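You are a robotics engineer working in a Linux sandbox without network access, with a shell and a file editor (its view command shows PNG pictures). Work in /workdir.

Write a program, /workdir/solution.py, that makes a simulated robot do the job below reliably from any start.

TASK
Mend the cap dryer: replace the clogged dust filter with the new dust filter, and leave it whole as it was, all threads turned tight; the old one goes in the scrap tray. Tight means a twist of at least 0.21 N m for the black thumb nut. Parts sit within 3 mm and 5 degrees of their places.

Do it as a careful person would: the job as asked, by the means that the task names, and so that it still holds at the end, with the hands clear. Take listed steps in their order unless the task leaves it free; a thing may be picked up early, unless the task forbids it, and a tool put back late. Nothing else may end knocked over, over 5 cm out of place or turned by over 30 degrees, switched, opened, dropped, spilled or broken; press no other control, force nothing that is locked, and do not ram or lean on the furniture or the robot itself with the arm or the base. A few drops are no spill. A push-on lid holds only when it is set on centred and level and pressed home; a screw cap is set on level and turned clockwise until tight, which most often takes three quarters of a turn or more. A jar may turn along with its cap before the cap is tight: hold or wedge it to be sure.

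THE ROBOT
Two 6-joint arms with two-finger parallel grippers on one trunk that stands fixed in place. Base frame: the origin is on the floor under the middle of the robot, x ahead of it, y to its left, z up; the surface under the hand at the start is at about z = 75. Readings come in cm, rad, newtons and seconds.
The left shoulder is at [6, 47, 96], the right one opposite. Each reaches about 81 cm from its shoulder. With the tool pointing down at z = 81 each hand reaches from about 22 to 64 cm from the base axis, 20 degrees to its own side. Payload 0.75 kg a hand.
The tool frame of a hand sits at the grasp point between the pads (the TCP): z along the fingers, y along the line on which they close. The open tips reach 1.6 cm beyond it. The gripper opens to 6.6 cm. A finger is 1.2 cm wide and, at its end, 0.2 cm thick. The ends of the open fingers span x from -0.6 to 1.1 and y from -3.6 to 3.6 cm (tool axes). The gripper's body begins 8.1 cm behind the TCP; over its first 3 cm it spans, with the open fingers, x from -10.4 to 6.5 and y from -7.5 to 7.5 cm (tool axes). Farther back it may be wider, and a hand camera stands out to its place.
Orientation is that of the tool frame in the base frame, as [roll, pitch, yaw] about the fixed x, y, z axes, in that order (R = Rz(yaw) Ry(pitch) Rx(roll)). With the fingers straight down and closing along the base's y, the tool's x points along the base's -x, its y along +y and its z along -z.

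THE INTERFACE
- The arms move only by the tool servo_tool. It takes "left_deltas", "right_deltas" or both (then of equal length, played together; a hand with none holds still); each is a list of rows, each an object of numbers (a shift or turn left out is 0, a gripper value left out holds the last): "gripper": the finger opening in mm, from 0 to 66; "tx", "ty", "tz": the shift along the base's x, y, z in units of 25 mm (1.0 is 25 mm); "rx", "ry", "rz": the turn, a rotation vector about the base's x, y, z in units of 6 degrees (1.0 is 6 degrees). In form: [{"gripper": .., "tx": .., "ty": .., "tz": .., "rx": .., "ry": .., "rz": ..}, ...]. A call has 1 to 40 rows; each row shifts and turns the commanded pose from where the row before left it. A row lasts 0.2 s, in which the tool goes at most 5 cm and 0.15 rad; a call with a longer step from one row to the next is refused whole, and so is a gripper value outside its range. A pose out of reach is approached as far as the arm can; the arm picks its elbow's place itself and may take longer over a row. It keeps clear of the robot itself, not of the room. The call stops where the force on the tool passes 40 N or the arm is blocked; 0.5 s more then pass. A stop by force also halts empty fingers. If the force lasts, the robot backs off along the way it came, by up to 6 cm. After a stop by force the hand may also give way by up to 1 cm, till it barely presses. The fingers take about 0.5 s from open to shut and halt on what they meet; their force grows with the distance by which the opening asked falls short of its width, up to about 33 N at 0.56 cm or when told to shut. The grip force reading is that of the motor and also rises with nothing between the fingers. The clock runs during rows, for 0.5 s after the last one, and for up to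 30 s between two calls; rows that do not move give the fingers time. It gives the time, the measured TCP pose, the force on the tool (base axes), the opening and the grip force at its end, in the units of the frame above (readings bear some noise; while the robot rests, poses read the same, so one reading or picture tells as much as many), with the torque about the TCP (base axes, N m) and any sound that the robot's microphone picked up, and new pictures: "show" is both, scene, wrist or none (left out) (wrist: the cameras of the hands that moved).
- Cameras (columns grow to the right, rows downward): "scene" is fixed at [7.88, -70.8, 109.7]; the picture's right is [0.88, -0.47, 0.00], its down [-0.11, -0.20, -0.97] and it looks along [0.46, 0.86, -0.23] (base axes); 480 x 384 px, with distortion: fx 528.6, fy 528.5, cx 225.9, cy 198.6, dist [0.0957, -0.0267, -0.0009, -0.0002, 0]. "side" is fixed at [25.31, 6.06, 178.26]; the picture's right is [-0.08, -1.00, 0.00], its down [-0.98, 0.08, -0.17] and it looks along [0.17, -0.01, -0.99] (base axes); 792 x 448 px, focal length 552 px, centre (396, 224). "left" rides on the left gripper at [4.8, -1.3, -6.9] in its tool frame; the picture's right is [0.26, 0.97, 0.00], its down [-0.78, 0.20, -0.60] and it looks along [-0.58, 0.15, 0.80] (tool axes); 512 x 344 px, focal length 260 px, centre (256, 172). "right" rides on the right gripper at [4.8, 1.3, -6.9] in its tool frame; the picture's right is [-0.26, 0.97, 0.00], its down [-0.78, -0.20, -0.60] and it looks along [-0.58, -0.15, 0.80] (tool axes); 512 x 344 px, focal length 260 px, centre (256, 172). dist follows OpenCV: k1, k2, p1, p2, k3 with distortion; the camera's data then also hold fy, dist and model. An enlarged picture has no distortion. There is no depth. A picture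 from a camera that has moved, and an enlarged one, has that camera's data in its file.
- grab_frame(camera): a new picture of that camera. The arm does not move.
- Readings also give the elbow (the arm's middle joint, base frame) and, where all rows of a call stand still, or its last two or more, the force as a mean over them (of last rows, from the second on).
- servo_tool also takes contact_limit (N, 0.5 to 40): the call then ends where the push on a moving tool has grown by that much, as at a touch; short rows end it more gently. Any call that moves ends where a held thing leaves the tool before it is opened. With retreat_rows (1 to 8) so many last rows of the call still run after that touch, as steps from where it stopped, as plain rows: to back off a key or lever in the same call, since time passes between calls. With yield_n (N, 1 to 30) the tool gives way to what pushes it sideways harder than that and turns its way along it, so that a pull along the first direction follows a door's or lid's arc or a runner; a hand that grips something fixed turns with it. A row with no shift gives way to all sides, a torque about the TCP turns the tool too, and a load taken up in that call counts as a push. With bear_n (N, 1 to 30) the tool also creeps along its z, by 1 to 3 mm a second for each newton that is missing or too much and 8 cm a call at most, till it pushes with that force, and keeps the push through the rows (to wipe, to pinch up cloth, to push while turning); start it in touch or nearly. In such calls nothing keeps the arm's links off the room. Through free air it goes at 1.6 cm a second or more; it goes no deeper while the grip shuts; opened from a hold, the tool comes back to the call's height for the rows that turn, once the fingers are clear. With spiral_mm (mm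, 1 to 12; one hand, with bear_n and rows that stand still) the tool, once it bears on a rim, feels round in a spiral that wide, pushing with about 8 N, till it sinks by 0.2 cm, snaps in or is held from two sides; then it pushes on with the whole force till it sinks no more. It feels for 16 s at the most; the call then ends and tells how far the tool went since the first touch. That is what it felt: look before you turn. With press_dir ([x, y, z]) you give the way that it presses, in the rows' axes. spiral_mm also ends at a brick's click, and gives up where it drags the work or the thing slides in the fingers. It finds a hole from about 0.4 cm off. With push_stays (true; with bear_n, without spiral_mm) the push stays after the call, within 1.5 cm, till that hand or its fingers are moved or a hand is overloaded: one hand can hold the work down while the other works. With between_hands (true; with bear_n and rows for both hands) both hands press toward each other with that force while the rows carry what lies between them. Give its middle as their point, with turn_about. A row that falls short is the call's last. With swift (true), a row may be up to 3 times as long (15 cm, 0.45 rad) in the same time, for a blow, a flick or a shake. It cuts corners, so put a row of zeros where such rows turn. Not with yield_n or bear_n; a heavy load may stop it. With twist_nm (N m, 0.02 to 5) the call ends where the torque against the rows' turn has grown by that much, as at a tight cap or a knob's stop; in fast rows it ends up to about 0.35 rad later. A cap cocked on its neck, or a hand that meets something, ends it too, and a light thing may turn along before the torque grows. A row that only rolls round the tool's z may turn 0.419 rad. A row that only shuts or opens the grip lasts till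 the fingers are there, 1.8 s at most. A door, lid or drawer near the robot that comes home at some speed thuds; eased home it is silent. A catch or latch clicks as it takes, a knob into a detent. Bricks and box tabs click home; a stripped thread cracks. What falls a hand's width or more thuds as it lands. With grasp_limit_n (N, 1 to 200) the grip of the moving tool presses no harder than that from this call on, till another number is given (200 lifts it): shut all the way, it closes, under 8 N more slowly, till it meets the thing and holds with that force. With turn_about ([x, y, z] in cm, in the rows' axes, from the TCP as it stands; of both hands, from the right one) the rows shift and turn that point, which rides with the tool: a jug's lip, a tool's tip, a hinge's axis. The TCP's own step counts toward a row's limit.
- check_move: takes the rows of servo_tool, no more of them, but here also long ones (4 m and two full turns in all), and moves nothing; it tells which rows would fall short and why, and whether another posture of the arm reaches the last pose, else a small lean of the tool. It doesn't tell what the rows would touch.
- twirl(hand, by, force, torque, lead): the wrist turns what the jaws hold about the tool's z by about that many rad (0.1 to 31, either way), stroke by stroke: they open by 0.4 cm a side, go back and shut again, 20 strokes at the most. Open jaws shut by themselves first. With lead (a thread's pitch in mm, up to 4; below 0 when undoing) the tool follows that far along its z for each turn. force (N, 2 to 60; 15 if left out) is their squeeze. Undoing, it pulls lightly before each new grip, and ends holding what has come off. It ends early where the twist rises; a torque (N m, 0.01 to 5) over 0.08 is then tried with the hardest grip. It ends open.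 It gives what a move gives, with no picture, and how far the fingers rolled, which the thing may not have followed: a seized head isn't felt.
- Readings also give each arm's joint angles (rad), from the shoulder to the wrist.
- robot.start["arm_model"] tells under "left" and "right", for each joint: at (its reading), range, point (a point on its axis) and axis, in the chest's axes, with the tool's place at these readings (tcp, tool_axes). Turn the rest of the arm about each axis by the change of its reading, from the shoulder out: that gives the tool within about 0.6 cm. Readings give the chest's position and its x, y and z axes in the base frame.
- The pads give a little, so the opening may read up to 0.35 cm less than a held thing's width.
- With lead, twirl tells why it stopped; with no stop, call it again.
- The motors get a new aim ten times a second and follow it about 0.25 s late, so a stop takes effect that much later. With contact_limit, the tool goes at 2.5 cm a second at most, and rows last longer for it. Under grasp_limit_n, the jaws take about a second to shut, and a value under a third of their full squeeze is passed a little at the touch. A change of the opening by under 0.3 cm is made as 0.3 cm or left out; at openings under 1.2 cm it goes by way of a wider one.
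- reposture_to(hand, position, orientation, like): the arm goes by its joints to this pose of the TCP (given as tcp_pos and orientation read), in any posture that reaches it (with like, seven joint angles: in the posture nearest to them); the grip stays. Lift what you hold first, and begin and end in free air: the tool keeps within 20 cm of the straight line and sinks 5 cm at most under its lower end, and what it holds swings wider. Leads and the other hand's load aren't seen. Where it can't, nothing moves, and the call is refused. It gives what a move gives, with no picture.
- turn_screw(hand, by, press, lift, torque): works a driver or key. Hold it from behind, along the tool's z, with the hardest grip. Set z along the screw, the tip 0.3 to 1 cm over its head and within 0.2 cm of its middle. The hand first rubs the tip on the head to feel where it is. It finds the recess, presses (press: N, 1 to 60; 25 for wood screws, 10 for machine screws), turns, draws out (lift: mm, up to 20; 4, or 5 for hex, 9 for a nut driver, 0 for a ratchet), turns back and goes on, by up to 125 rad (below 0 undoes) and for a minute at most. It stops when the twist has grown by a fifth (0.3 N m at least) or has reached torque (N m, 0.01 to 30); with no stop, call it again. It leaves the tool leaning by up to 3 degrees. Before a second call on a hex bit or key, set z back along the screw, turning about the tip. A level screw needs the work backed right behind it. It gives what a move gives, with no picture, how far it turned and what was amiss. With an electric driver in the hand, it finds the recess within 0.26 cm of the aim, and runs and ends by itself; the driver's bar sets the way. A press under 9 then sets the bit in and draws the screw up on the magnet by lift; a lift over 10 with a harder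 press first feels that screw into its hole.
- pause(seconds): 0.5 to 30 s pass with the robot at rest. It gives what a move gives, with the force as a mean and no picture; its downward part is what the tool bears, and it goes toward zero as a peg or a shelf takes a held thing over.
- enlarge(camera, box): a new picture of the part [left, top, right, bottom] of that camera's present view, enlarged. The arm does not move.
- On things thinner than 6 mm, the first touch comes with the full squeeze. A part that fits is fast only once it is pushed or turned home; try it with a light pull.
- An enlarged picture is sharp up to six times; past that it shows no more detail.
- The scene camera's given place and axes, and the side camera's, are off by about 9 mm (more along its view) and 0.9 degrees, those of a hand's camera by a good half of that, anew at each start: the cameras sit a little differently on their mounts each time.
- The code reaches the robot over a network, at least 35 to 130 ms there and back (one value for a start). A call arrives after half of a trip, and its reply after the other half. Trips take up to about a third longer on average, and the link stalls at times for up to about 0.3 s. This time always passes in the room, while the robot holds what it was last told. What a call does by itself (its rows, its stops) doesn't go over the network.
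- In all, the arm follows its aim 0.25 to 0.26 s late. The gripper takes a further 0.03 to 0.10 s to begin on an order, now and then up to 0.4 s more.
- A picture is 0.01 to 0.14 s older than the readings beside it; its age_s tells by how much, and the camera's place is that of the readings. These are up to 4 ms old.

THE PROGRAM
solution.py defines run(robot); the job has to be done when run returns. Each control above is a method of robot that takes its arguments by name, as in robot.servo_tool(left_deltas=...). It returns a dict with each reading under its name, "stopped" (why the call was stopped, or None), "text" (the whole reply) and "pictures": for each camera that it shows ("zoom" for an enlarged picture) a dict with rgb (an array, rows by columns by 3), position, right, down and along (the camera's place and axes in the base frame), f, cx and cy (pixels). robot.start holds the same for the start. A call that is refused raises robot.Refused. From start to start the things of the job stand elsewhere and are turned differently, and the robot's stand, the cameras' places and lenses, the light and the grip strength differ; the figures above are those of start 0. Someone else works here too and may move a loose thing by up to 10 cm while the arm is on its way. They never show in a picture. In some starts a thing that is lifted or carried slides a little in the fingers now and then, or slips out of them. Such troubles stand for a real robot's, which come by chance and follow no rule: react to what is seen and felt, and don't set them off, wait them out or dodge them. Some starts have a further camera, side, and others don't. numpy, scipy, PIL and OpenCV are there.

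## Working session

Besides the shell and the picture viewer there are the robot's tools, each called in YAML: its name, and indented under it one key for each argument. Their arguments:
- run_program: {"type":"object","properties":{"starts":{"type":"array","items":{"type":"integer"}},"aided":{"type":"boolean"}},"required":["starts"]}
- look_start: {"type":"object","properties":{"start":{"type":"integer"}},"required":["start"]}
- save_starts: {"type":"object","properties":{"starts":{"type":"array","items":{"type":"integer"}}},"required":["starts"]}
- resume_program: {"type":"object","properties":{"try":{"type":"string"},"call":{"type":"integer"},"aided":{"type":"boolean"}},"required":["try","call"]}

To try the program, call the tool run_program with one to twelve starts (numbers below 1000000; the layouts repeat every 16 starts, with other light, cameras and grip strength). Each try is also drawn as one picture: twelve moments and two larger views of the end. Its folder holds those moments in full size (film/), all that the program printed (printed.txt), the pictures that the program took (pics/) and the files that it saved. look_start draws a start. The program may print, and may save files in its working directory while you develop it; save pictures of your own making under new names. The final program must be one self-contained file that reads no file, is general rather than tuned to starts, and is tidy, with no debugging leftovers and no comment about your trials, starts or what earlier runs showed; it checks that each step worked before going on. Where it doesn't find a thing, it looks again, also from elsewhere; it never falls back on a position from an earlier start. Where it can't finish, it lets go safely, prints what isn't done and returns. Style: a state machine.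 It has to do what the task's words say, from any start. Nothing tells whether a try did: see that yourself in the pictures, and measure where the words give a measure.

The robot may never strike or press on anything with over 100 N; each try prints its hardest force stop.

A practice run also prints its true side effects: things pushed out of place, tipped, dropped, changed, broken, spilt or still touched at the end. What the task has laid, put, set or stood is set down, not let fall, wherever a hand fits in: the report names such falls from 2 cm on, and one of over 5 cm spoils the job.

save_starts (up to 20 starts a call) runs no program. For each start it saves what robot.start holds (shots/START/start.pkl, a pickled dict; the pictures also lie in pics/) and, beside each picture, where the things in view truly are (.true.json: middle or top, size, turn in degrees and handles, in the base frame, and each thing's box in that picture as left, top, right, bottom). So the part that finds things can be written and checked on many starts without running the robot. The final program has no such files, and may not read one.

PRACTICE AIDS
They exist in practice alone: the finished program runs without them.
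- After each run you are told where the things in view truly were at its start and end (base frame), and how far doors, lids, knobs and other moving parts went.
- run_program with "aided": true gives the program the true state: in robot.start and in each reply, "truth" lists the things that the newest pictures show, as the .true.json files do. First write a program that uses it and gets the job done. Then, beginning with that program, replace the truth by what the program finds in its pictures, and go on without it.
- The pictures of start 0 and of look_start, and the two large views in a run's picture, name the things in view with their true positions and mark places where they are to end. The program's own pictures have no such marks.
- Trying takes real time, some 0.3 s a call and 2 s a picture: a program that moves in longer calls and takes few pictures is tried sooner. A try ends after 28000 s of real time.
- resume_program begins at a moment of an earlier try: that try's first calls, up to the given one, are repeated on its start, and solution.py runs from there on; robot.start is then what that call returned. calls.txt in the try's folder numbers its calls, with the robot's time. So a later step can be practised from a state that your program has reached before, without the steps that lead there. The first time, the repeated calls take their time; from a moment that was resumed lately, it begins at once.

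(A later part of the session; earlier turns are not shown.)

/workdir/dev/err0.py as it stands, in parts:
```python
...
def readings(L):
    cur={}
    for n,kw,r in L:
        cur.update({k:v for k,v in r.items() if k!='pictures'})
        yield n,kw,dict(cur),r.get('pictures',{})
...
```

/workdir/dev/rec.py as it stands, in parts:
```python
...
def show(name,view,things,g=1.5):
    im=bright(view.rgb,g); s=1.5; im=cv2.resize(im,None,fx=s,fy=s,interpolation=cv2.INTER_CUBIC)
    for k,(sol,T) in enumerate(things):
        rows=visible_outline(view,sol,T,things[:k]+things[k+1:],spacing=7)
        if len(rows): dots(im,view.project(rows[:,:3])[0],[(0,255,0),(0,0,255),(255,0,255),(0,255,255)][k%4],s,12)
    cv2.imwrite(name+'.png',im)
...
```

```bash
cd /workdir && python3 - <<'E'
import json,glob,numpy as np
for n in range(16):
    seen={}
    for f in glob.glob(f'shots/{n}/pics/*.true.json'):
        for t in json.load(open(f))['things']:
            if 'centre' in t and 'size' in t and 'foot_top_z' in t: seen[(t['name'],tuple(t['centre']))]=t
    b=[t for t in seen.values() if t['name']=='cap dryer board'][0]
    out=[]
    for t in seen.values():
        if t['name'] in('dryer base','dust filter','air hood','dome cage','black thumb nut','cap dryer board','scrap tray','filter guard','charcoal filter','clogged dust filter'): continue
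        c=np.array(t['centre'][:2])-b['centre'][:2]; a=np.radians(t.get('yaw',0)); s=np.array(t['size'][:2])/2
        e=np.abs([[np.cos(a),np.sin(a)],[np.sin(a),np.cos(a)]])@s
        gap=np.abs(c)-e-[17.5,32]
        if gap.max()<14: out.append('%s gap %.0f top %.0f (%+.0f,%+.0f)'%(t['name'],gap.max(),t['foot_top_z'][1],*c))
    print(n,'; '.join(out))
E
```

```text
0 
1 box lid gap 6 top 86 (+16,+51); storage box gap 7 top 85 (+16,+51)
2 cap brush gap 2 top 78 (+9,-43)
3 cap brush gap 4 top 78 (+8,-45); cap dryer leaflet gap 4 top 102 (+33,+4)
4 cap dryer leaflet gap 7 top 102 (+34,-6); box lid gap 4 top 86 (+15,+48)
5 cap brush gap 3 top 78 (+11,-44)
6 cap dryer leaflet gap 7 top 102 (+35,-2)
7 box lid gap 2 top 86 (+13,+46); storage box gap 3 top 85 (+13,+46)
8 cap brush gap 5 top 78 (+9,-46)
9 box lid gap 2 top 86 (+14,+46); storage box gap 2 top 85 (+14,+46)
10 cap brush gap 3 top 78 (+11,-44)
11 box lid gap 5 top 86 (+14,+50); storage box gap 6 top 85 (+14,+50)
12 box lid gap 5 top 86 (+15,+49); cap brush gap 4 top 78 (+9,-45)
13 box lid gap 6 top 86 (+14,+50); storage box gap 6 top 85 (+14,+50)
14 
15 cap brush gap 4 top 78 (+8,-45); cap dryer leaflet gap 4 top 102 (+33,+9)
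```

```bash
cd /workdir && cat > src/a_math.py <<'E'
"""Mend the cap dryer: strip it, scrap the clogged dust filter, fit the new one and build it up again.

Lengths are in cm and angles in rad. Everything is found by fitting models of the parts to the edges in the
hand cameras' pictures; the same pictures correct the arms' joint readings. The job runs as a state machine.
"""
import enum
import math

import cv2
import numpy as np
from numpy.linalg import inv
from scipy.spatial.transform import Rotation


class Trouble(Exception):
    """A step can't go on as it is."""


# ---------------------------------------------------------------- poses

UP = np.array([0.0, 0.0, 1.0])
STILL = np.zeros(6)


def shift(x=0.0, y=0.0, z=0.0):
    """The pose, or array of poses, that shifts by x, y and z."""
    offset = np.stack(np.broadcast_arrays(x, y, z), axis=-1)
    T = np.zeros(offset.shape[:-1] + (4, 4)) + np.eye(4)
    T[..., :3, 3] = offset
    return T


def spin(axis, angle):
    """The pose, or array of poses, that turns about the axis "x", "y" or "z"."""
    k = "xyz".index(axis)
    i, j = (k + 1) % 3, (k + 2) % 3
    T = np.zeros(np.shape(angle) + (4, 4)) + np.eye(4)
    T[..., i, i] = T[..., j, j] = np.cos(angle)
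    T[..., j, i], T[..., i, j] = np.sin(angle), -np.sin(angle)
    return T


def pose(position, rotation):
    T = shift(*position)
    T[:3, :3] = rotation
    return T


def upright(x, y, z, yaw=0.0):
    return shift(x, y, z) @ spin("z", yaw)


def apply(T, points):
    points = np.asarray(points, float)
    if points.ndim == 1:
        return T[..., :3, :3] @ points + T[..., :3, 3]
    return points @ np.swapaxes(T[..., :3, :3], -1, -2) + T[..., None, :3, 3]


def nudged(T, twist):
    """T shifted by twist[:3] and turned about its own origin by twist[3:], both in the outer axes."""
    return pose(T[:3, 3] + twist[:3], cv2.Rodrigues(np.array(twist[3:], float))[0] @ T[:3, :3])


def twist_between(A, B):
    return np.r_[B[:3, 3] - A[:3, 3], Rotation.from_matrix(B[:3, :3] @ A[:3, :3].T).as_rotvec()]


def yaw_of(T):
    return np.arctan2(T[..., 1, 0], T[..., 0, 0])


def tilt_of(T):
    return math.acos(min(1.0, max(-1.0, T[2, 2])))


def wrap(angle, period=2 * math.pi):
    return (angle + period / 2) % period - period / 2


def norm(v):
    return float(np.linalg.norm(v))


def unit(v):
    return v / np.maximum(np.linalg.norm(v, axis=-1, keepdims=True), 1e-9)


def skew(v):
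    return np.array([[0, -v[2], v[1]], [v[2], 0, -v[0]], [-v[1], v[0], 0]])


def around(count):
    return 2 * math.pi * np.arange(count) / count


def grid(*axes):
    return np.stack(np.meshgrid(*axes, indexing="ij"), axis=-1).reshape(-1, len(axes))


def span(low, high, step):
    return np.linspace(low, high, math.ceil((high - low) / step) + 1)


def spread_of(*sigmas):
    return np.diag(np.array(sigmas, float) ** 2)
E
cat > src/b_solids.py <<'E'
# ---------------------------------------------------------------- solids: their outlines, what they hide, how near they are


def line_samples(a, b, outward, step):
    """Rows of point, tangent and outward direction along a straight edge."""
    a, b = np.asarray(a, float), np.asarray(b, float)
    n = max(1, int(norm(b - a) / step))
    points = a + ((np.arange(n) + 0.5) / n)[:, None] * (b - a)
    return np.hstack([points, np.tile(np.r_[unit(b - a), outward], (n, 1))])


def stack(rows):
    return np.vstack(rows) if rows else np.zeros((0, 9))


def carried(T, rows):
    return np.c_[apply(T, rows[:, :3]), rows[:, 3:6] @ T[:3, :3].T, rows[:, 6:] @ T[:3, :3].T]


def crosses_planes(normals, offsets, eye, points):
    """Whether the sight lines to the points pass through the convex region normals . x <= offsets."""
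    room = offsets - normals @ eye
    rate = (points - eye) @ normals.T
    rate = np.where(np.abs(rate) < 1e-9, 1e-9, rate)
    reach = room / rate
    enter = np.where(rate < 0, reach, 0.0).max(axis=1)
    leave = np.where(rate > 0, reach, 1.0).min(axis=1)
    return np.maximum(enter, 0.0) < np.minimum(leave, 1.0)


def corner_distance(*beyond):
    """The signed distance from a solid, given how far a point lies beyond each pair of its faces."""
    return np.sqrt(sum(np.maximum(b, 0) ** 2 for b in beyond)) + np.minimum(np.maximum.reduce(beyond), 0)


class Convex:
    """A convex region that only hides things."""

    def __init__(self, planes):
        planes = np.array(planes, float)
        self.normals, self.offsets = planes[:, :3], planes[:, 3]

    def hides(self, eye, points, grow):
        return crosses_planes(self.normals, self.offsets + grow, eye, points)


class Box:
    """An upright box with rounded edges; with top_only, just the edges of its top show."""

    def __init__(self, half_x, half_y, bottom, top, radius=0.0, x=0.0, y=0.0, top_only=False):
        self.middle = np.array([x, y, (bottom + top) / 2])
        self.half = np.array([half_x, half_y, (top - bottom) / 2])
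        self.radius, self.top_only = radius, top_only

    def outline(self, eye, step):
        eye, core, rows, axes = eye - self.middle, self.half - self.radius, [], np.eye(3)
        for k, i, j in ((0, 1, 2), (1, 0, 2), (2, 0, 1)):
            for si, sj in ((-1, -1), (-1, 1), (1, -1), (1, 1)):
                if self.top_only and (k == 2 or sj < 0):
                    continue
                corner = self.middle + si * core[i] * axes[i] + sj * core[j] * axes[j]
                for a in self.grazing_angles(si * eye[i] - core[i], sj * eye[j] - core[j]):
                    out = si * math.cos(a) * axes[i] + sj * math.sin(a) * axes[j]
                    at = corner + self.radius * out
                    rows.append(line_samples(at - core[k] * axes[k], at + core[k] * axes[k], out, step))
        return stack(rows)

    def grazing_angles(self, u, v):
        """Where round an edge the sight lines from (u, v) graze it."""
        if not self.radius:
            return [0.0] if v > 0 else [math.pi / 2] if u > 0 else []
        half = math.acos(min(1.0, self.radius / math.hypot(u, v)))
        return [a for a in (wrap(math.atan2(v, u) + s * half) for s in (-1, 1)) if 0 <= a <= math.pi / 2]

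    def hides(self, eye, points, grow):
        half = self.half - 0.3 * self.radius + grow
        return crosses_planes(np.vstack([np.eye(3), -np.eye(3)]), np.r_[half, half],
                              eye - self.middle, points - self.middle)

    def distance(self, points):
        return corner_distance(*(np.abs(points[..., k] - self.middle[k]) - self.half[k] for k in range(3)))

    def skin(self):
        points = grid(*(span(-h, h, step) for h, step in zip(self.half, (1.7, 1.7, 3.0))))
        return self.middle + points[(np.abs(points) > self.half - 1e-6).any(axis=1)]


class Ring:
    """A level circle that hides nothing; with near_only, just its near half shows."""

    def __init__(self, radius, z, x=0.0, near_only=False):
        self.radius, self.middle, self.near_only = radius, np.array([x, 0.0, z]), near_only

    def outline(self, eye, step):
        a = around(max(16, int(2 * math.pi * self.radius / step)))
        out = np.c_[np.cos(a), np.sin(a), 0 * a]
        rows = np.c_[self.middle + self.radius * out, np.cross(UP, out), out]
        return rows[out @ (eye - self.middle) >= self.radius] if self.near_only else rows

    def hides(self, eye, points, grow):
        return np.zeros(len(points), bool)


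class Cylinder:
    """An upright cylinder; drawn names its edges that show: t(op), s(ides), b(ottom)."""

    def __init__(self, radius, bottom, top, x=0.0, drawn="tsb"):
        self.radius, self.bottom, self.top, self.x, self.drawn = radius, bottom, top, x, drawn

    def outline(self, eye, step):
        rows = [Ring(self.radius, z, self.x, key == "b").outline(eye, step)
                for key, z in (("t", self.top), ("b", self.bottom)) if key in self.drawn]
        away = math.hypot(eye[0] - self.x, eye[1])
        if "s" in self.drawn and away > 1.1 * self.radius:
            for side in (-1, 1):
                a = math.atan2(eye[1], eye[0] - self.x) + side * math.acos(self.radius / away)
                out = np.array([math.cos(a), math.sin(a), 0.0])
                foot = self.radius * out + (self.x, 0, 0)
                rows.append(line_samples(foot + self.bottom * UP, foot + self.top * UP, out, step))
        return stack(rows)

    def hides(self, eye, points, grow):
        start, way = eye - (self.x, 0, 0), points - eye
        a = np.maximum((way[:, :2] ** 2).sum(axis=1), 1e-9)
        b = way[:, :2] @ start[:2]
        gap = b * b - a * (start[:2] @ start[:2] - (self.radius + grow) ** 2)
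        root = np.sqrt(np.maximum(gap, 0))
        rise = np.where(np.abs(way[:, 2]) < 1e-9, 1e-9, way[:, 2])
        s0, s1 = (self.bottom - grow - start[2]) / rise, (self.top + grow - start[2]) / rise
        enter = np.maximum.reduce([(-b - root) / a, np.minimum(s0, s1), np.zeros(len(a))])
        leave = np.minimum.reduce([(-b + root) / a, np.maximum(s0, s1), np.ones(len(a))])
        return (gap > 0) & (enter < leave)

    def distance(self, points):
        return corner_distance(np.hypot(points[..., 0] - self.x, points[..., 1]) - self.radius,
                               np.abs(points[..., 2] - (self.top + self.bottom) / 2) - (self.top - self.bottom) / 2)

    def skin(self):
        a, z = grid(around(max(8, int(4 * self.radius))), span(self.bottom, self.top, 4.0)).T
        return np.c_[self.x + self.radius * np.cos(a), self.radius * np.sin(a), z]


class Placed:
    """Solids at a pose, which together are a solid again."""

    def __init__(self, solids, T):
        self.solids, self.T, self.back = solids, T, inv(T)

    def outline(self, eye, step):
        return carried(self.T, stack([solid.outline(apply(self.back, eye), step) for solid in self.solids]))

    def hides(self, eye, points, grow):
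        return hidden(self.solids, apply(self.back, eye), apply(self.back, points), grow)

    def distance(self, points):
        points = apply(self.back, points)
        return np.minimum.reduce([solid.distance(points) for solid in self.solids])


def hidden(solids, eye, points, grow):
    """Which points lie behind any of the solids."""
    mask = np.zeros(len(points), bool)
    for solid in solids:
        mask |= solid.hides(eye, points, grow)
    return mask
E
cat > src/c_vision.py <<'E'
# ---------------------------------------------------------------- pictures, and fitting solids to their edges


class Camera:
    """A camera at the pose T (right, down, along), with the solids that screen its view."""

    def __init__(self, picture, T, screens=()):
        self.f, self.centre = float(picture["f"]), np.array([picture["cx"], picture["cy"]], float)
        self.size = np.array(picture["rgb"].shape[1::-1], float)
        self.T, self.screens = T, list(screens)

    @property
    def eye(self):
        return self.T[:3, 3]

    def project(self, points):
        local = (np.asarray(points, float) - self.eye) @ self.T[:3, :3]
        depth = np.maximum(local[..., 2:], 0.05)
        return self.f * local[..., :2] / depth + self.centre, depth[..., 0]

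    def rays(self, pixels):
        pixels = np.asarray(pixels, float)
        local = np.concatenate([(pixels - self.centre) / self.f, np.ones(pixels.shape[:-1] + (1,))], axis=-1)
        return local @ self.T[:3, :3].T

    def on_level(self, pixels, z):
        rays = self.rays(pixels)
        return self.eye + rays * ((z - self.eye[2]) / np.minimum(rays[..., 2:], -1e-3))

    def inside(self, pixels):
        return ((pixels > 3) & (pixels < self.size - 3)).all(axis=-1)

    def shows(self, points, others=()):
        pixels, depth = self.project(points)
        return self.inside(pixels) & (depth > 2) & ~hidden(list(others) + self.screens, self.eye, points, 0.1)

    def silhouette(self, thing, spacing=5.0):
        """Samples of the edges that the thing turns to the camera, about so many pixels apart."""
        rows = thing.outline(self.eye, spacing * max(norm(self.eye - thing.T[:3, 3]), 8.0) / self.f)
        return rows[~thing.hides(self.eye, rows[:, :3], -0.04)]

    def outline(self, thing, others=()):
        rows = self.silhouette(thing)
        return rows[self.shows(rows[:, :3], others)]

    def normals(self, rows):
        """Pixels of edge samples, and the edges' outward normals in the picture."""
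        pixels = self.project(rows[:, :3])[0]
        along = unit(self.project(rows[:, :3] + 0.01 * rows[:, 3:6])[0] - pixels)
        across = np.c_[-along[:, 1], along[:, 0]]
        outward = self.project(rows[:, :3] + 0.01 * rows[:, 6:9])[0] - pixels
        return pixels, across * np.where((outward * across).sum(axis=1) < 0, -1, 1)[:, None]

    def slopes(self, points, normals, pivot):
        """How the points' pixels move along their normals as the points shift and turn about the pivot."""
        pixels, depth = self.project(points)
        local = np.c_[self.f * normals, -((pixels - self.centre) * normals).sum(axis=1)] / depth[:, None]
        g = local @ self.T[:3, :3].T
        return np.c_[g, np.cross(points - pivot, g)]

    def expected_spread(self, thing, spread, others=()):
        """The covariance of the thing's twist that a picture from here would leave."""
        rows = self.outline(thing, others)
        J = self.slopes(rows[:, :3], self.normals(rows)[1], thing.T[:3, 3])
        return inv(inv(spread) + 0.1 * J.T @ J)


class View(Camera):
    """A camera with its picture, as lightness and two colour tones."""

    def __init__(self, picture, T, screens=()):
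        super().__init__(picture, T, screens)
        self.rgb = picture["rgb"]
        r, g, b = cv2.split(np.sqrt(self.rgb.astype(np.float32) + 4))
        light = (r + g + b) / 3
        self.tones = cv2.merge([cv2.GaussianBlur(light, (0, 0), 0.7),
                                cv2.GaussianBlur(10 * (r - b) / light, (0, 0), 1.2),
                                cv2.GaussianBlur(6 * (r + b - 2 * g) / light, (0, 0), 1.2)])

    def sample(self, pixels, image=None):
        return cv2.remap(self.tones if image is None else image, (pixels - 0.5).astype(np.float32), None,
                         cv2.INTER_LINEAR, borderMode=cv2.BORDER_REPLICATE)

    def nearest_edges(self, pixels, normals, reach, brighter_outside=False):
        """For each sample the offset of the likeliest edge within reach, and that edge's clarity (0 to 1)."""
        offsets = np.arange(-math.ceil(reach) - 1.5, math.ceil(reach) + 1.6, 0.5)
        line = pixels[:, None] + offsets[None, :, None] * normals[:, None]
        along = np.c_[-normals[:, 1], normals[:, 0]][:, None]
        tones = sum(self.sample(line + k * along) for k in (-1.5, 0, 1.5)) / 3
        offsets, change = offsets[3:-3], tones[:, 4:] - tones[:, :-4]
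        strength = np.maximum(change[..., 0], 0) if brighter_outside else np.linalg.norm(change, axis=-1)
        before, here, after = strength[:, :-2], strength[:, 1:-1], strength[:, 2:]
        clarity = here ** 2 / (here ** 2 + 0.45 ** 2)
        merit = np.where((here >= before) & (here > after), clarity, 0) * np.exp(-(offsets / reach) ** 2)
        k, best = np.arange(len(pixels)), merit.argmax(axis=1)
        a, b, c = before[k, best], here[k, best], after[k, best]
        found = offsets[best] + 0.25 * np.clip((a - c) / np.minimum(a - 2 * b + c, -1e-6), -2, 2)
        return found, np.where((merit[k, best] > 0) & (b > 0.2), clarity[k, best], 0.0)

    def edge_field(self):
        """At each pixel how clear the edge is, as a vector at twice the angle of its normal."""
        smooth = cv2.GaussianBlur(self.tones, (0, 0), 1.0)
        gx, gy = cv2.Sobel(smooth, -1, 1, 0) / 4, cv2.Sobel(smooth, -1, 0, 1) / 4
        xx, xy, yy = (gx * gx).sum(-1), (gx * gy).sum(-1), (gy * gy).sum(-1)
        return np.dstack([xx - yy, 2 * xy]) / (xx + yy + 0.3 ** 2)[..., None]


class Fit:
    """A fitted pose, with the share and number of edge samples that agree, and what they tell of its twist."""

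    def __init__(self, T, share=0.0, count=0, information=np.zeros((6, 6))):
        self.T, self.share, self.count, self.information = T, share, count, information

    @property
    def merit(self):
        return self.count * (self.share - 0.25)

    def holds(self, share=0.45, count=20):
        return self.share >= share and self.count >= count


def fit_step(measures, reach, offset, weight, T):
    """One robust least-squares step from T, given (slopes, misses, clarity) for each view."""
    J, miss, clarity = (np.concatenate(column) for column in zip(*measures))
    step = STILL
    for scale in (0.6, 0.4, 0.3, 0.25):
        w = clarity / (1 + ((miss - J @ step) / (scale * reach + 0.1)) ** 2) ** 2
        information = J.T @ (J * w[:, None])
        step = np.linalg.solve(information + weight, J.T @ (w * miss) + weight @ offset)
    agree = (np.abs(miss - J @ step) < 1.0) & (clarity > 0.2)
    return Fit(nudged(T, step), float(agree.mean()), int(agree.sum()), information)


def fit_edges(views, solids, start, prior, spread, others=(), reaches=(8, 5, 3, 2, 2)):
    """Fit the solids' pose to the views' edges; spread is the covariance of its twist about prior."""
    fit = Fit(start)
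    for reach in reaches:
        measures = []
        for view in views:
            rows = view.outline(Placed(solids, fit.T), others)
            if len(rows):
                pixels, normals = view.normals(rows)
                measures.append((view.slopes(rows[:, :3], normals, fit.T[:3, 3]),
                                 *view.nearest_edges(pixels, normals, reach)))
        if not measures:
            return Fit(fit.T)
        fit = fit_step(measures, reach, twist_between(fit.T, prior), inv(spread), fit.T)
    return fit


def scan(views, solids, guess, radius, turns=(0.0,), others=(), keep=4):
    """The poses, up to radius beside guess and turned by any of turns, whose outlines lie best on edges."""
    step = 2.5 * min(norm(view.eye - guess[:3, 3]) / view.f for view in views)
    axis = step * np.arange(-int(radius / step), int(radius / step) + 1)
    moves = grid(axis, axis, [0.0])
    tiles = np.round(moves / 8) * 8
    score = np.zeros((len(turns), len(moves)))
    for view in views:
        field = view.edge_field()
        for tile in np.unique(tiles, axis=0):
            members = (tiles == tile).all(axis=1)
            for k, turn in enumerate(turns):
                rows = view.silhouette(Placed(solids, shift(*tile) @ guess @ spin("z", turn)), 7.0)
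                rows = rows[~hidden(list(others) + view.screens, view.eye, rows[:, :3], 0.0)]
                if len(rows):
                    nx, ny = view.normals(rows)[1].T
                    pixels = view.project(rows[None, :, :3] + (moves[members] - tile)[:, None])[0]
                    edges = view.sample(pixels, field)
                    agree = np.maximum(edges[..., 0] * (nx * nx - ny * ny) + edges[..., 1] * 2 * nx * ny, 0)
                    score[k, members] += ((agree - 0.2) * view.inside(pixels)).sum(axis=1)
    best = score.max(axis=0)
    plane = best.reshape(len(axis), -1)
    peaks = np.flatnonzero(plane >= cv2.dilate(plane, np.ones((5, 5), np.uint8)))
    return [shift(*moves[k]) @ guess @ spin("z", turns[score[:, k].argmax()])
            for k in peaks[np.argsort(-best[peaks])[:keep]]]


def locate(views, solids, guess, spread, others=(), radius=0.0, turns=(0.0,)):
    """Fits of the solids from guess and from the best poses of a scan round it, the best first."""
    starts = [guess] + (scan(views, solids, guess, radius, turns, others) if radius or len(turns) > 1 else [])
    fits = [fit_edges(views, solids, start, start, spread, others) for start in starts]
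    return sorted(fits, key=lambda fit: -fit.merit)
E
cat > src/d_hand.py <<'E'
# ---------------------------------------------------------------- the gripper

TIP_FRAME = shift(0.27, 0.0, 1.5) @ spin("y", 0.062)   # between the finger tips, in the tool frame
PADS = apply(TIP_FRAME, (0.0, 0.0, -0.4))              # where the pads bear


def pointing_down(heading, lean):
    """The tool with its camera towards heading, leaning that way."""
    return spin("z", heading) @ spin("x", math.pi) @ spin("y", -np.asarray(lean))


def finger_edges(opening):
    """Samples of the three straight edges of each finger that stand against the background."""
    rows, y = [], opening / 2
    for s in (-1, 1):
        inner, outer = np.array([-0.273, s * 0.089, -1]), np.array([0.273, s * 0.423, -1])
        near, far = np.array([0.497, s * (y + 0.222), 0]), np.array([-0.497, s * y, 0])
        rows += [line_samples((-0.42, s * y, 0), (0.42, s * y, 0), (0, -0.3 * s, 1), 0.1),
                 line_samples(far + 0.15 * inner, far + 3.3 * inner, (-1, -0.3 * s, 0), 0.15),
                 line_samples(near + 0.15 * outer, near + 3.3 * outer, (1, 0.5 * s, 0), 0.15)]
    return carried(TIP_FRAME, stack(rows))


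def finger_screen(T, opening):
    """What the fingers hide from their camera."""
    solids, y = [], opening / 2
    for s in (-1, 1):
        solids.append(Convex([(0, 0, 1, 0), (0, 0, -1, 5.2), (1, 0, 0.273, 0.5), (-1, 0, 0.273, 0.5),
                              (0, -s, -0.089, -y), (0, s, 0.423, y + 0.23)]))
        solids.append(Convex([(0, 0, 1, -4.9), (0, 0, -1, 9), (1, 0, 0, 2.6), (-1, 0, 0, 2.4),
                              (1, 0, 1, -3.1), (0, -s, 0, -y - 0.4), (0, s, 0, y + 2.4)]))
    return Placed(solids, T @ TIP_FRAME)


def finger_points(opening):
    """Points along the fingers' corners, in the tool frame."""
    h, sx, sy, outer = grid((0, 0.7, 1.5, 2.5, 4, 5.5, 7.5), (-1, 1), (-1, 1), (0, 1)).T
    y = opening / 2 + np.where(outer, np.minimum(0.23 + 0.423 * h, 2.4), 0.089 * h)
    return apply(TIP_FRAME, np.c_[sx * (0.5 + 0.273 * h), sy * y, -h])


def body_points(side):
    """Points on the gripper's rail, motor and camera, in the tool frame."""
    boxes = [Box(2.5, 7.5, -11.5, -8.1), Box(3.95, 2.4, -14.0, -8.3, x=-6.45),
             Box(2.1, 1.25, -10.0, -6.3, x=4.6, y=-1.45 * side)]
    return np.vstack([box.skin() for box in boxes])


def nominal_mount(side):
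    along = unit(np.array([-0.577, side * 0.153, 0.802]))
    right = unit(np.cross(along, UP))
    return pose((4.77, -side * 1.26, -7.0), np.c_[right, np.cross(along, right), along])


def fit_mount(shots, nominal):
    """The camera's pose in the tool frame, fitted to the fingers in (picture, opening) pairs."""
    views = [(View(picture, nominal), finger_edges(opening)) for picture, opening in shots]
    moves = grid(*[span(-1.44, 1.44, 0.12)] * 3)
    score = -0.02 * (moves ** 2).sum(axis=1)
    for view, rows in views:
        rows, light = rows[::2], np.log(view.tones[..., 0])
        normals = view.normals(rows)[1]
        pixels = view.project(rows[None, :, :3] - moves[:, None])[0]
        contrast = view.sample(pixels + 3 * normals, light) - view.sample(pixels - 3 * normals, light)
        score += np.clip(contrast, -0.3, 0.3).mean(axis=1)
    fit, weight = Fit(shift(*moves[score.argmax()]) @ nominal), inv(spread_of(0.5, 0.5, 0.5, 0.006, 0.006, 0.006))
    for reach in (8, 5, 3, 2, 2):
        measures = []
        for view, rows in views:
            view.T = fit.T
            rows = rows[view.shows(rows[:, :3])]
            pixels, normals = view.normals(rows)
            measures.append((-view.slopes(rows[:, :3], normals, view.eye),
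                             *view.nearest_edges(pixels, normals, reach, brighter_outside=True)))
        fit = fit_step(measures, reach, twist_between(fit.T, nominal), weight, fit.T)
    return fit
E
cat > src/e_chain.py <<'E'
# ---------------------------------------------------------------- arm kinematics

MOVING = [0, 1, 3, 4, 5, 6]   # the entries of a seven-angle reading that are joints


class Chain:
    """A turret, two links and a spherical wrist. Angles and poses may come in arrays."""

    def __init__(self, model, chest):
        at, points = np.array(model["at"], float)[MOVING], np.array(model["point"], float)[MOVING]
        self.limits = np.array(model["range"], float)[MOVING]
        self.sense = float(np.sign(model["axis"][0][2]))
        self.shoulder = points[1] + chest
        upper = points[2] - points[1]
        self.upper, self.fore, self.hand = norm(upper), norm(points[4] - points[2]), norm(model["tcp"] - points[4])
        self.crook = math.atan2((spin("z", -self.sense * at[0])[:3, :3] @ upper)[0], upper[2]) - at[1]

    def frames(self, q):
        """The poses of the turret, the elbow, the wrist and the tool."""
        turn, lift, fold, roll, pitch, twist = np.moveaxis(q, -1, 0)
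        turret = shift(*self.shoulder) @ spin("z", self.sense * turn)
        elbow = turret @ spin("y", lift + self.crook) @ shift(z=self.upper) @ spin("y", fold - self.crook)
        wrist = elbow @ shift(z=self.fore) @ spin("z", self.sense * roll) @ spin("y", pitch)
        return turret, elbow, wrist, wrist @ spin("z", self.sense * twist) @ shift(z=self.hand)

    def forward(self, q):
        return self.frames(q)[3]

    def jacobian(self, q):
        turret, elbow, wrist, tool = self.frames(q)
        axes = np.array([self.sense * UP, turret[:3, 1], turret[:3, 1],
                         self.sense * elbow[:3, 2], wrist[:3, 1], self.sense * wrist[:3, 2]])
        points = np.array([frame[:3, 3] for frame in (turret, turret, elbow, wrist, wrist, wrist)])
        return np.vstack([np.cross(axes, tool[:3, 3] - points).T, axes.T])

    def wrist_of(self, T):
        return T[..., :3, 3] - self.hand * T[..., :3, 2]

    def solve(self, T):
        """The elbow-up joint angles for T; the arm is stretched towards a pose that is too far."""
        x, y, z = np.moveaxis(self.wrist_of(T) - self.shoulder, -1, 0)
        a, b, turn = self.upper, self.fore, np.arctan2(y, x)
        fold = np.arccos(np.clip((x * x + y * y + z * z - a * a - b * b) / (2 * a * b), -1, 1))
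        lift = np.arctan2(np.hypot(x, y), z) - np.arctan2(b * np.sin(fold), a + b * np.cos(fold))
        R = spin("y", -lift - fold) @ spin("z", -turn) @ T
        return np.stack([self.sense * turn, lift - self.crook, fold + self.crook,
                         self.sense * np.arctan2(R[..., 1, 2], R[..., 0, 2]), np.arccos(np.clip(R[..., 2, 2], -1, 1)),
                         self.sense * np.arctan2(R[..., 2, 1], -R[..., 2, 0])], axis=-1)

    def strain(self, q):
        """How awkward a posture is: 0 for an easy one, infinite near a joint's end or a singularity."""
        room = np.minimum(q - self.limits[:, 0], self.limits[:, 1] - q)
        spare = np.stack([room[..., 1], room[..., 2], 2 * room[..., 4], room[..., 5], q[..., 2] - self.crook - 0.1,
                          q[..., 4] - 0.2, 1.5 - np.abs(q[..., 3])], axis=-1)
        return np.where((spare > 0.1).all(axis=-1), (8 * np.maximum(0.55 - spare, 0) ** 2).sum(axis=-1), np.inf)

    def path(self, start, goal, step):
        """Tool poses between two postures, at most step apart; the wrist goes straight and its joints evenly."""
        A, B = self.forward(start), self.forward(goal)
        change = np.abs(goal - start)
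        turn = change[3:].max() + change[0] if change[5] > 1.2 else 1.1 * norm(twist_between(A, B)[3:])
        count = max(1, math.ceil(max(norm(B[:3, 3] - A[:3, 3]) / step, turn / 0.11)))
        share = np.arange(count + 1)[:, None] / count
        poses = self.forward(start + share * (goal - start))
        poses[:, :3, 3] += self.wrist_of(A) + share * (self.wrist_of(B) - self.wrist_of(A)) - self.wrist_of(poses)
        return poses
E
cat > src/f_arm.py <<'E'
# ---------------------------------------------------------------- one arm

FRICTION_BAND = np.array([0.002, 0.013, 0.003, 0.002, 0.002, 0.002])   # how far each joint trails its command
WIDE_OPEN = 6.6
FIRM_GRIP = 40.0


def row_of(twist, opening):
    steps = np.r_[twist[:3] / 2.5, np.degrees(twist[3:]) / 6]
    row = dict(zip(("tx", "ty", "tz", "rx", "ry", "rz"), map(float, steps)))
    if opening is not None:
        row["gripper"] = float(np.clip(10 * opening, 0, 66))
    return row


class Arm:
    """Moves the tool to true poses: the readings are corrected by the estimated joint offsets."""

    def __init__(self, robot, name):
        self.robot, self.name, self.side = robot, name, 1 if name == "left" else -1
        self.chain = Chain(robot.start["arm_model"][name], np.array(robot.start["chest position"], float))
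        self.lens, self.mount, self.calibrated = robot.start["pictures"][name], nominal_mount(self.side), False
        self.body = body_points(self.side)
        self.offsets, self.slack, self.travel = np.zeros((3, 6))
        self.q = np.array(robot.start[name + "_joint angles"], float)[MOVING]
        self.take_readings(robot.start)

    def take_readings(self, reply):
        def read(name):
            return np.array(reply[self.name + "_" + name], float)

        self.reading = pose(read("tcp_pos"), Rotation.from_euler("xyz", read("orientation")).as_matrix())
        q = read("joint angles")[MOVING]
        self.jacobian = self.chain.jacobian(q)
        q += np.clip(self.joint_step(twist_between(self.chain.forward(q), self.reading)), -0.005, 0.005)
        self.travel = self.travel + np.abs(q - self.q)
        self.q, self.opening = q, float(read("gripper_width"))
        self.force, self.twist = read("contact_force"), -float(read("moment") @ self.reading[:3, 2])

    def joint_step(self, twist):
        return np.linalg.lstsq(self.jacobian, twist, rcond=1e-4)[0]

    @property
    def posture(self):
        return self.q + self.offsets

    @property
    def T(self):
        return self.chain.forward(self.posture)

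    def miss(self, T):
        return twist_between(self.T, T)

    def play(self, twists, opening=None, **options):
        """Run rows, keeping track of how far each joint's command lies beyond it. Gives why they stopped."""
        openings = opening if isinstance(opening, list) else [opening] * len(twists)
        for k in range(0, len(twists), 40):
            part, before, command = twists[k:k + 40], self.q, self.reading
            rows = [row_of(twist, gap) for twist, gap in zip(part, openings[k:])]
            reply = self.robot.servo_tool(**{self.name + "_deltas": rows}, **options)
            self.take_readings(reply)
            if reply["stopped"]:
                self.slack = np.zeros(6)
                return reply["stopped"]
            for twist in part:
                command = nudged(command, twist)
            moved = self.q - before
            slack = self.slack + self.joint_step(twist_between(self.reading, command))
            self.slack = np.where(np.abs(moved) > 0.03, np.sign(moved) * FRICTION_BAND,
                                  np.clip(slack, -FRICTION_BAND, FRICTION_BAND))
        return None

    def move(self, T, step=3.0, opening=None, urge=1.0, **options):
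        """One move to the true pose T in rows of at most step, allowing for the joints' friction."""
        goal = self.chain.solve(T)
        if norm(twist_between(self.chain.forward(goal), T)[:3]) > 0.1:
            raise Trouble("a pose is out of the %s arm's reach" % self.name)
        change = goal - self.posture
        lead = urge * np.clip(change / 0.003, -1, 1) * FRICTION_BAND
        poses = self.chain.path(self.posture, goal, step)
        first = twist_between(poses[0], self.chain.forward(self.q + self.slack))
        last = twist_between(poses[-1], self.chain.forward(self.q + change + lead))
        poses = [nudged(P, first + (last - first) * k / (len(poses) - 1)) for k, P in enumerate(poses)]
        return self.play([twist_between(P, Q) for P, Q in zip(poses, poses[1:])], opening, **options)

    def go(self, T, step=3.0, opening=None, **options):
        stopped = self.move(T, step, opening, **options)
        if stopped:
            raise Trouble(stopped)

    def creep(self, T):
        """A slow move that ends at a bump."""
        self.go(T, 0.5, contact_limit=20)

    def align(self, T, within, tries=6):
        for _ in range(tries):
            miss = self.miss(T)
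            if norm(miss[:2]) < within and abs(miss[2]) < 0.12 and norm(miss[3:]) < 0.015:
                break
            self.go(T, 0.5)

    def press_down(self, force, **options):
        """Sink until the tool bears on something."""
        return self.play([STILL] * 2, bear_n=force, press_dir=[0, 0, -1], **options)

    def grip(self, opening, force=FIRM_GRIP):
        return self.play([STILL], opening, grasp_limit_n=force)

    def roll(self, angle):
        return np.r_[0, 0, 0, angle * self.reading[:3, 2]]

    def strokes(self, count, sweep, gape, force, **options):
        """Shut, roll by sweep, open and roll back, count times."""
        k = math.ceil(abs(sweep) / 0.4)
        out, back = [STILL] + [self.roll(sweep / k)] * k + [STILL], [STILL] + [self.roll(-sweep / k)] * k + [STILL]
        openings = [0.0] * len(out) + [gape] * len(back)
        return self.play((out + back) * count, openings * count, grasp_limit_n=force, **options)

    def picture(self):
        self.play([STILL])
        return self.robot.grab_frame(camera=self.name)["pictures"][self.name]

    def camera_at(self, T, opening):
        return Camera(self.lens, T @ self.mount, [finger_screen(T, opening)])

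    def look(self):
        view = View(self.picture(), None)
        self.place_view(view)
        return view

    def place_view(self, view):
        view.T, view.screens = self.T @ self.mount, [finger_screen(self.T, self.opening)]

    def calibrate(self):
        """Find how the camera sits, from the fingers at two openings."""
        shots = []
        for opening in (3.0, WIDE_OPEN):
            self.grip(opening)
            shots.append((self.picture(), self.opening))
        fit = fit_mount(shots, nominal_mount(self.side))
        self.mount, self.calibrated = fit.T, fit.holds(0.6)
E
cat > src/g_belief.py <<'E'
# ---------------------------------------------------------------- what is believed of the dryer's place and the arms' offsets


class Belief:
    """A Kalman filter over both arms' joint offsets and the dryer's x, y, z and yaw."""

    def __init__(self, arms):
        self.arms, self.dryer = arms, None
        self.P = spread_of(*[0.015, 0.02, 0.02, 0.02, 0.04, 0.03] * 2, 3.0, 3.0, 0.3, 0.2)

    def block(self, arm):
        k = 6 * self.arms.index(arm)
        return slice(k, k + 6)

    def loosen(self, distance, turn):
        self.P[12:, 12:] += spread_of(distance, distance, 0, turn)

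    def slopes(self, arm, point):
        """How a thing at point seems to shift and turn as the arm's offsets change."""
        block = self.block(arm)
        self.P[block, block] += spread_of(*np.minimum(0.005 * arm.travel, 0.004))
        arm.travel = np.zeros(6)
        carry = np.eye(6)
        carry[:3, 3:] = -skew(point - arm.T[:3, 3])
        H = np.zeros((6, 16))
        H[:, block] = -carry @ arm.jacobian
        return H

    def spread_at(self, arm, point):
        """How far off a thing at point may seem to this arm."""
        H = self.slopes(arm, point)
        return H @ self.P @ H.T

    def prediction(self, arm):
        H = self.slopes(arm, self.dryer[:3, 3])
        H[[0, 1, 2, 5], [12, 13, 14, 15]] = 1
        return H, H @ self.P @ H.T + spread_of(0.02, 0.02, 0.02, 0.001, 0.001, 0.001)

    def sight(self, arm, view, solids, others=(), radius=0.0, turns=(0.0,), count=20):
        """Fit the dryer in the view, up to radius from where it is expected, and take that in if it agrees."""
        H, S = self.prediction(arm)
        fit = fit_edges([view], solids, self.dryer, self.dryer, S, others)
        if radius:
            loose = S + spread_of(0.5, 0.5, 0.05, 0.005, 0.005, 0.05)
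            other = locate([view], solids, self.dryer, loose, others, radius, turns)[0]
            if other.holds(0.45, 40) and other.merit > 1.2 * fit.merit + 3:
                jump = twist_between(self.dryer, other.T)
                if jump @ np.linalg.solve(S, jump) > 16:
                    self.loosen(norm(jump[:2]), jump[5])
                    H, S = self.prediction(arm)
                fit = fit_edges([view], solids, other.T, self.dryer, S, others, (3, 2, 2))
        if not fit.holds(0.42, count):
            return None
        change = self.P @ H.T @ np.linalg.solve(S, twist_between(self.dryer, fit.T))
        gain = fit.information @ inv(S @ fit.information + np.eye(6))
        self.P -= self.P @ H.T @ gain @ H @ self.P
        self.P = (self.P + self.P.T) / 2
        for each in self.arms:
            each.offsets = each.offsets + change[self.block(each)]
        self.dryer = nudged(self.dryer, np.r_[change[12:15], 0, 0, change[15]])
        arm.place_view(view)
        return fit
E
```

```text
(no output)
```

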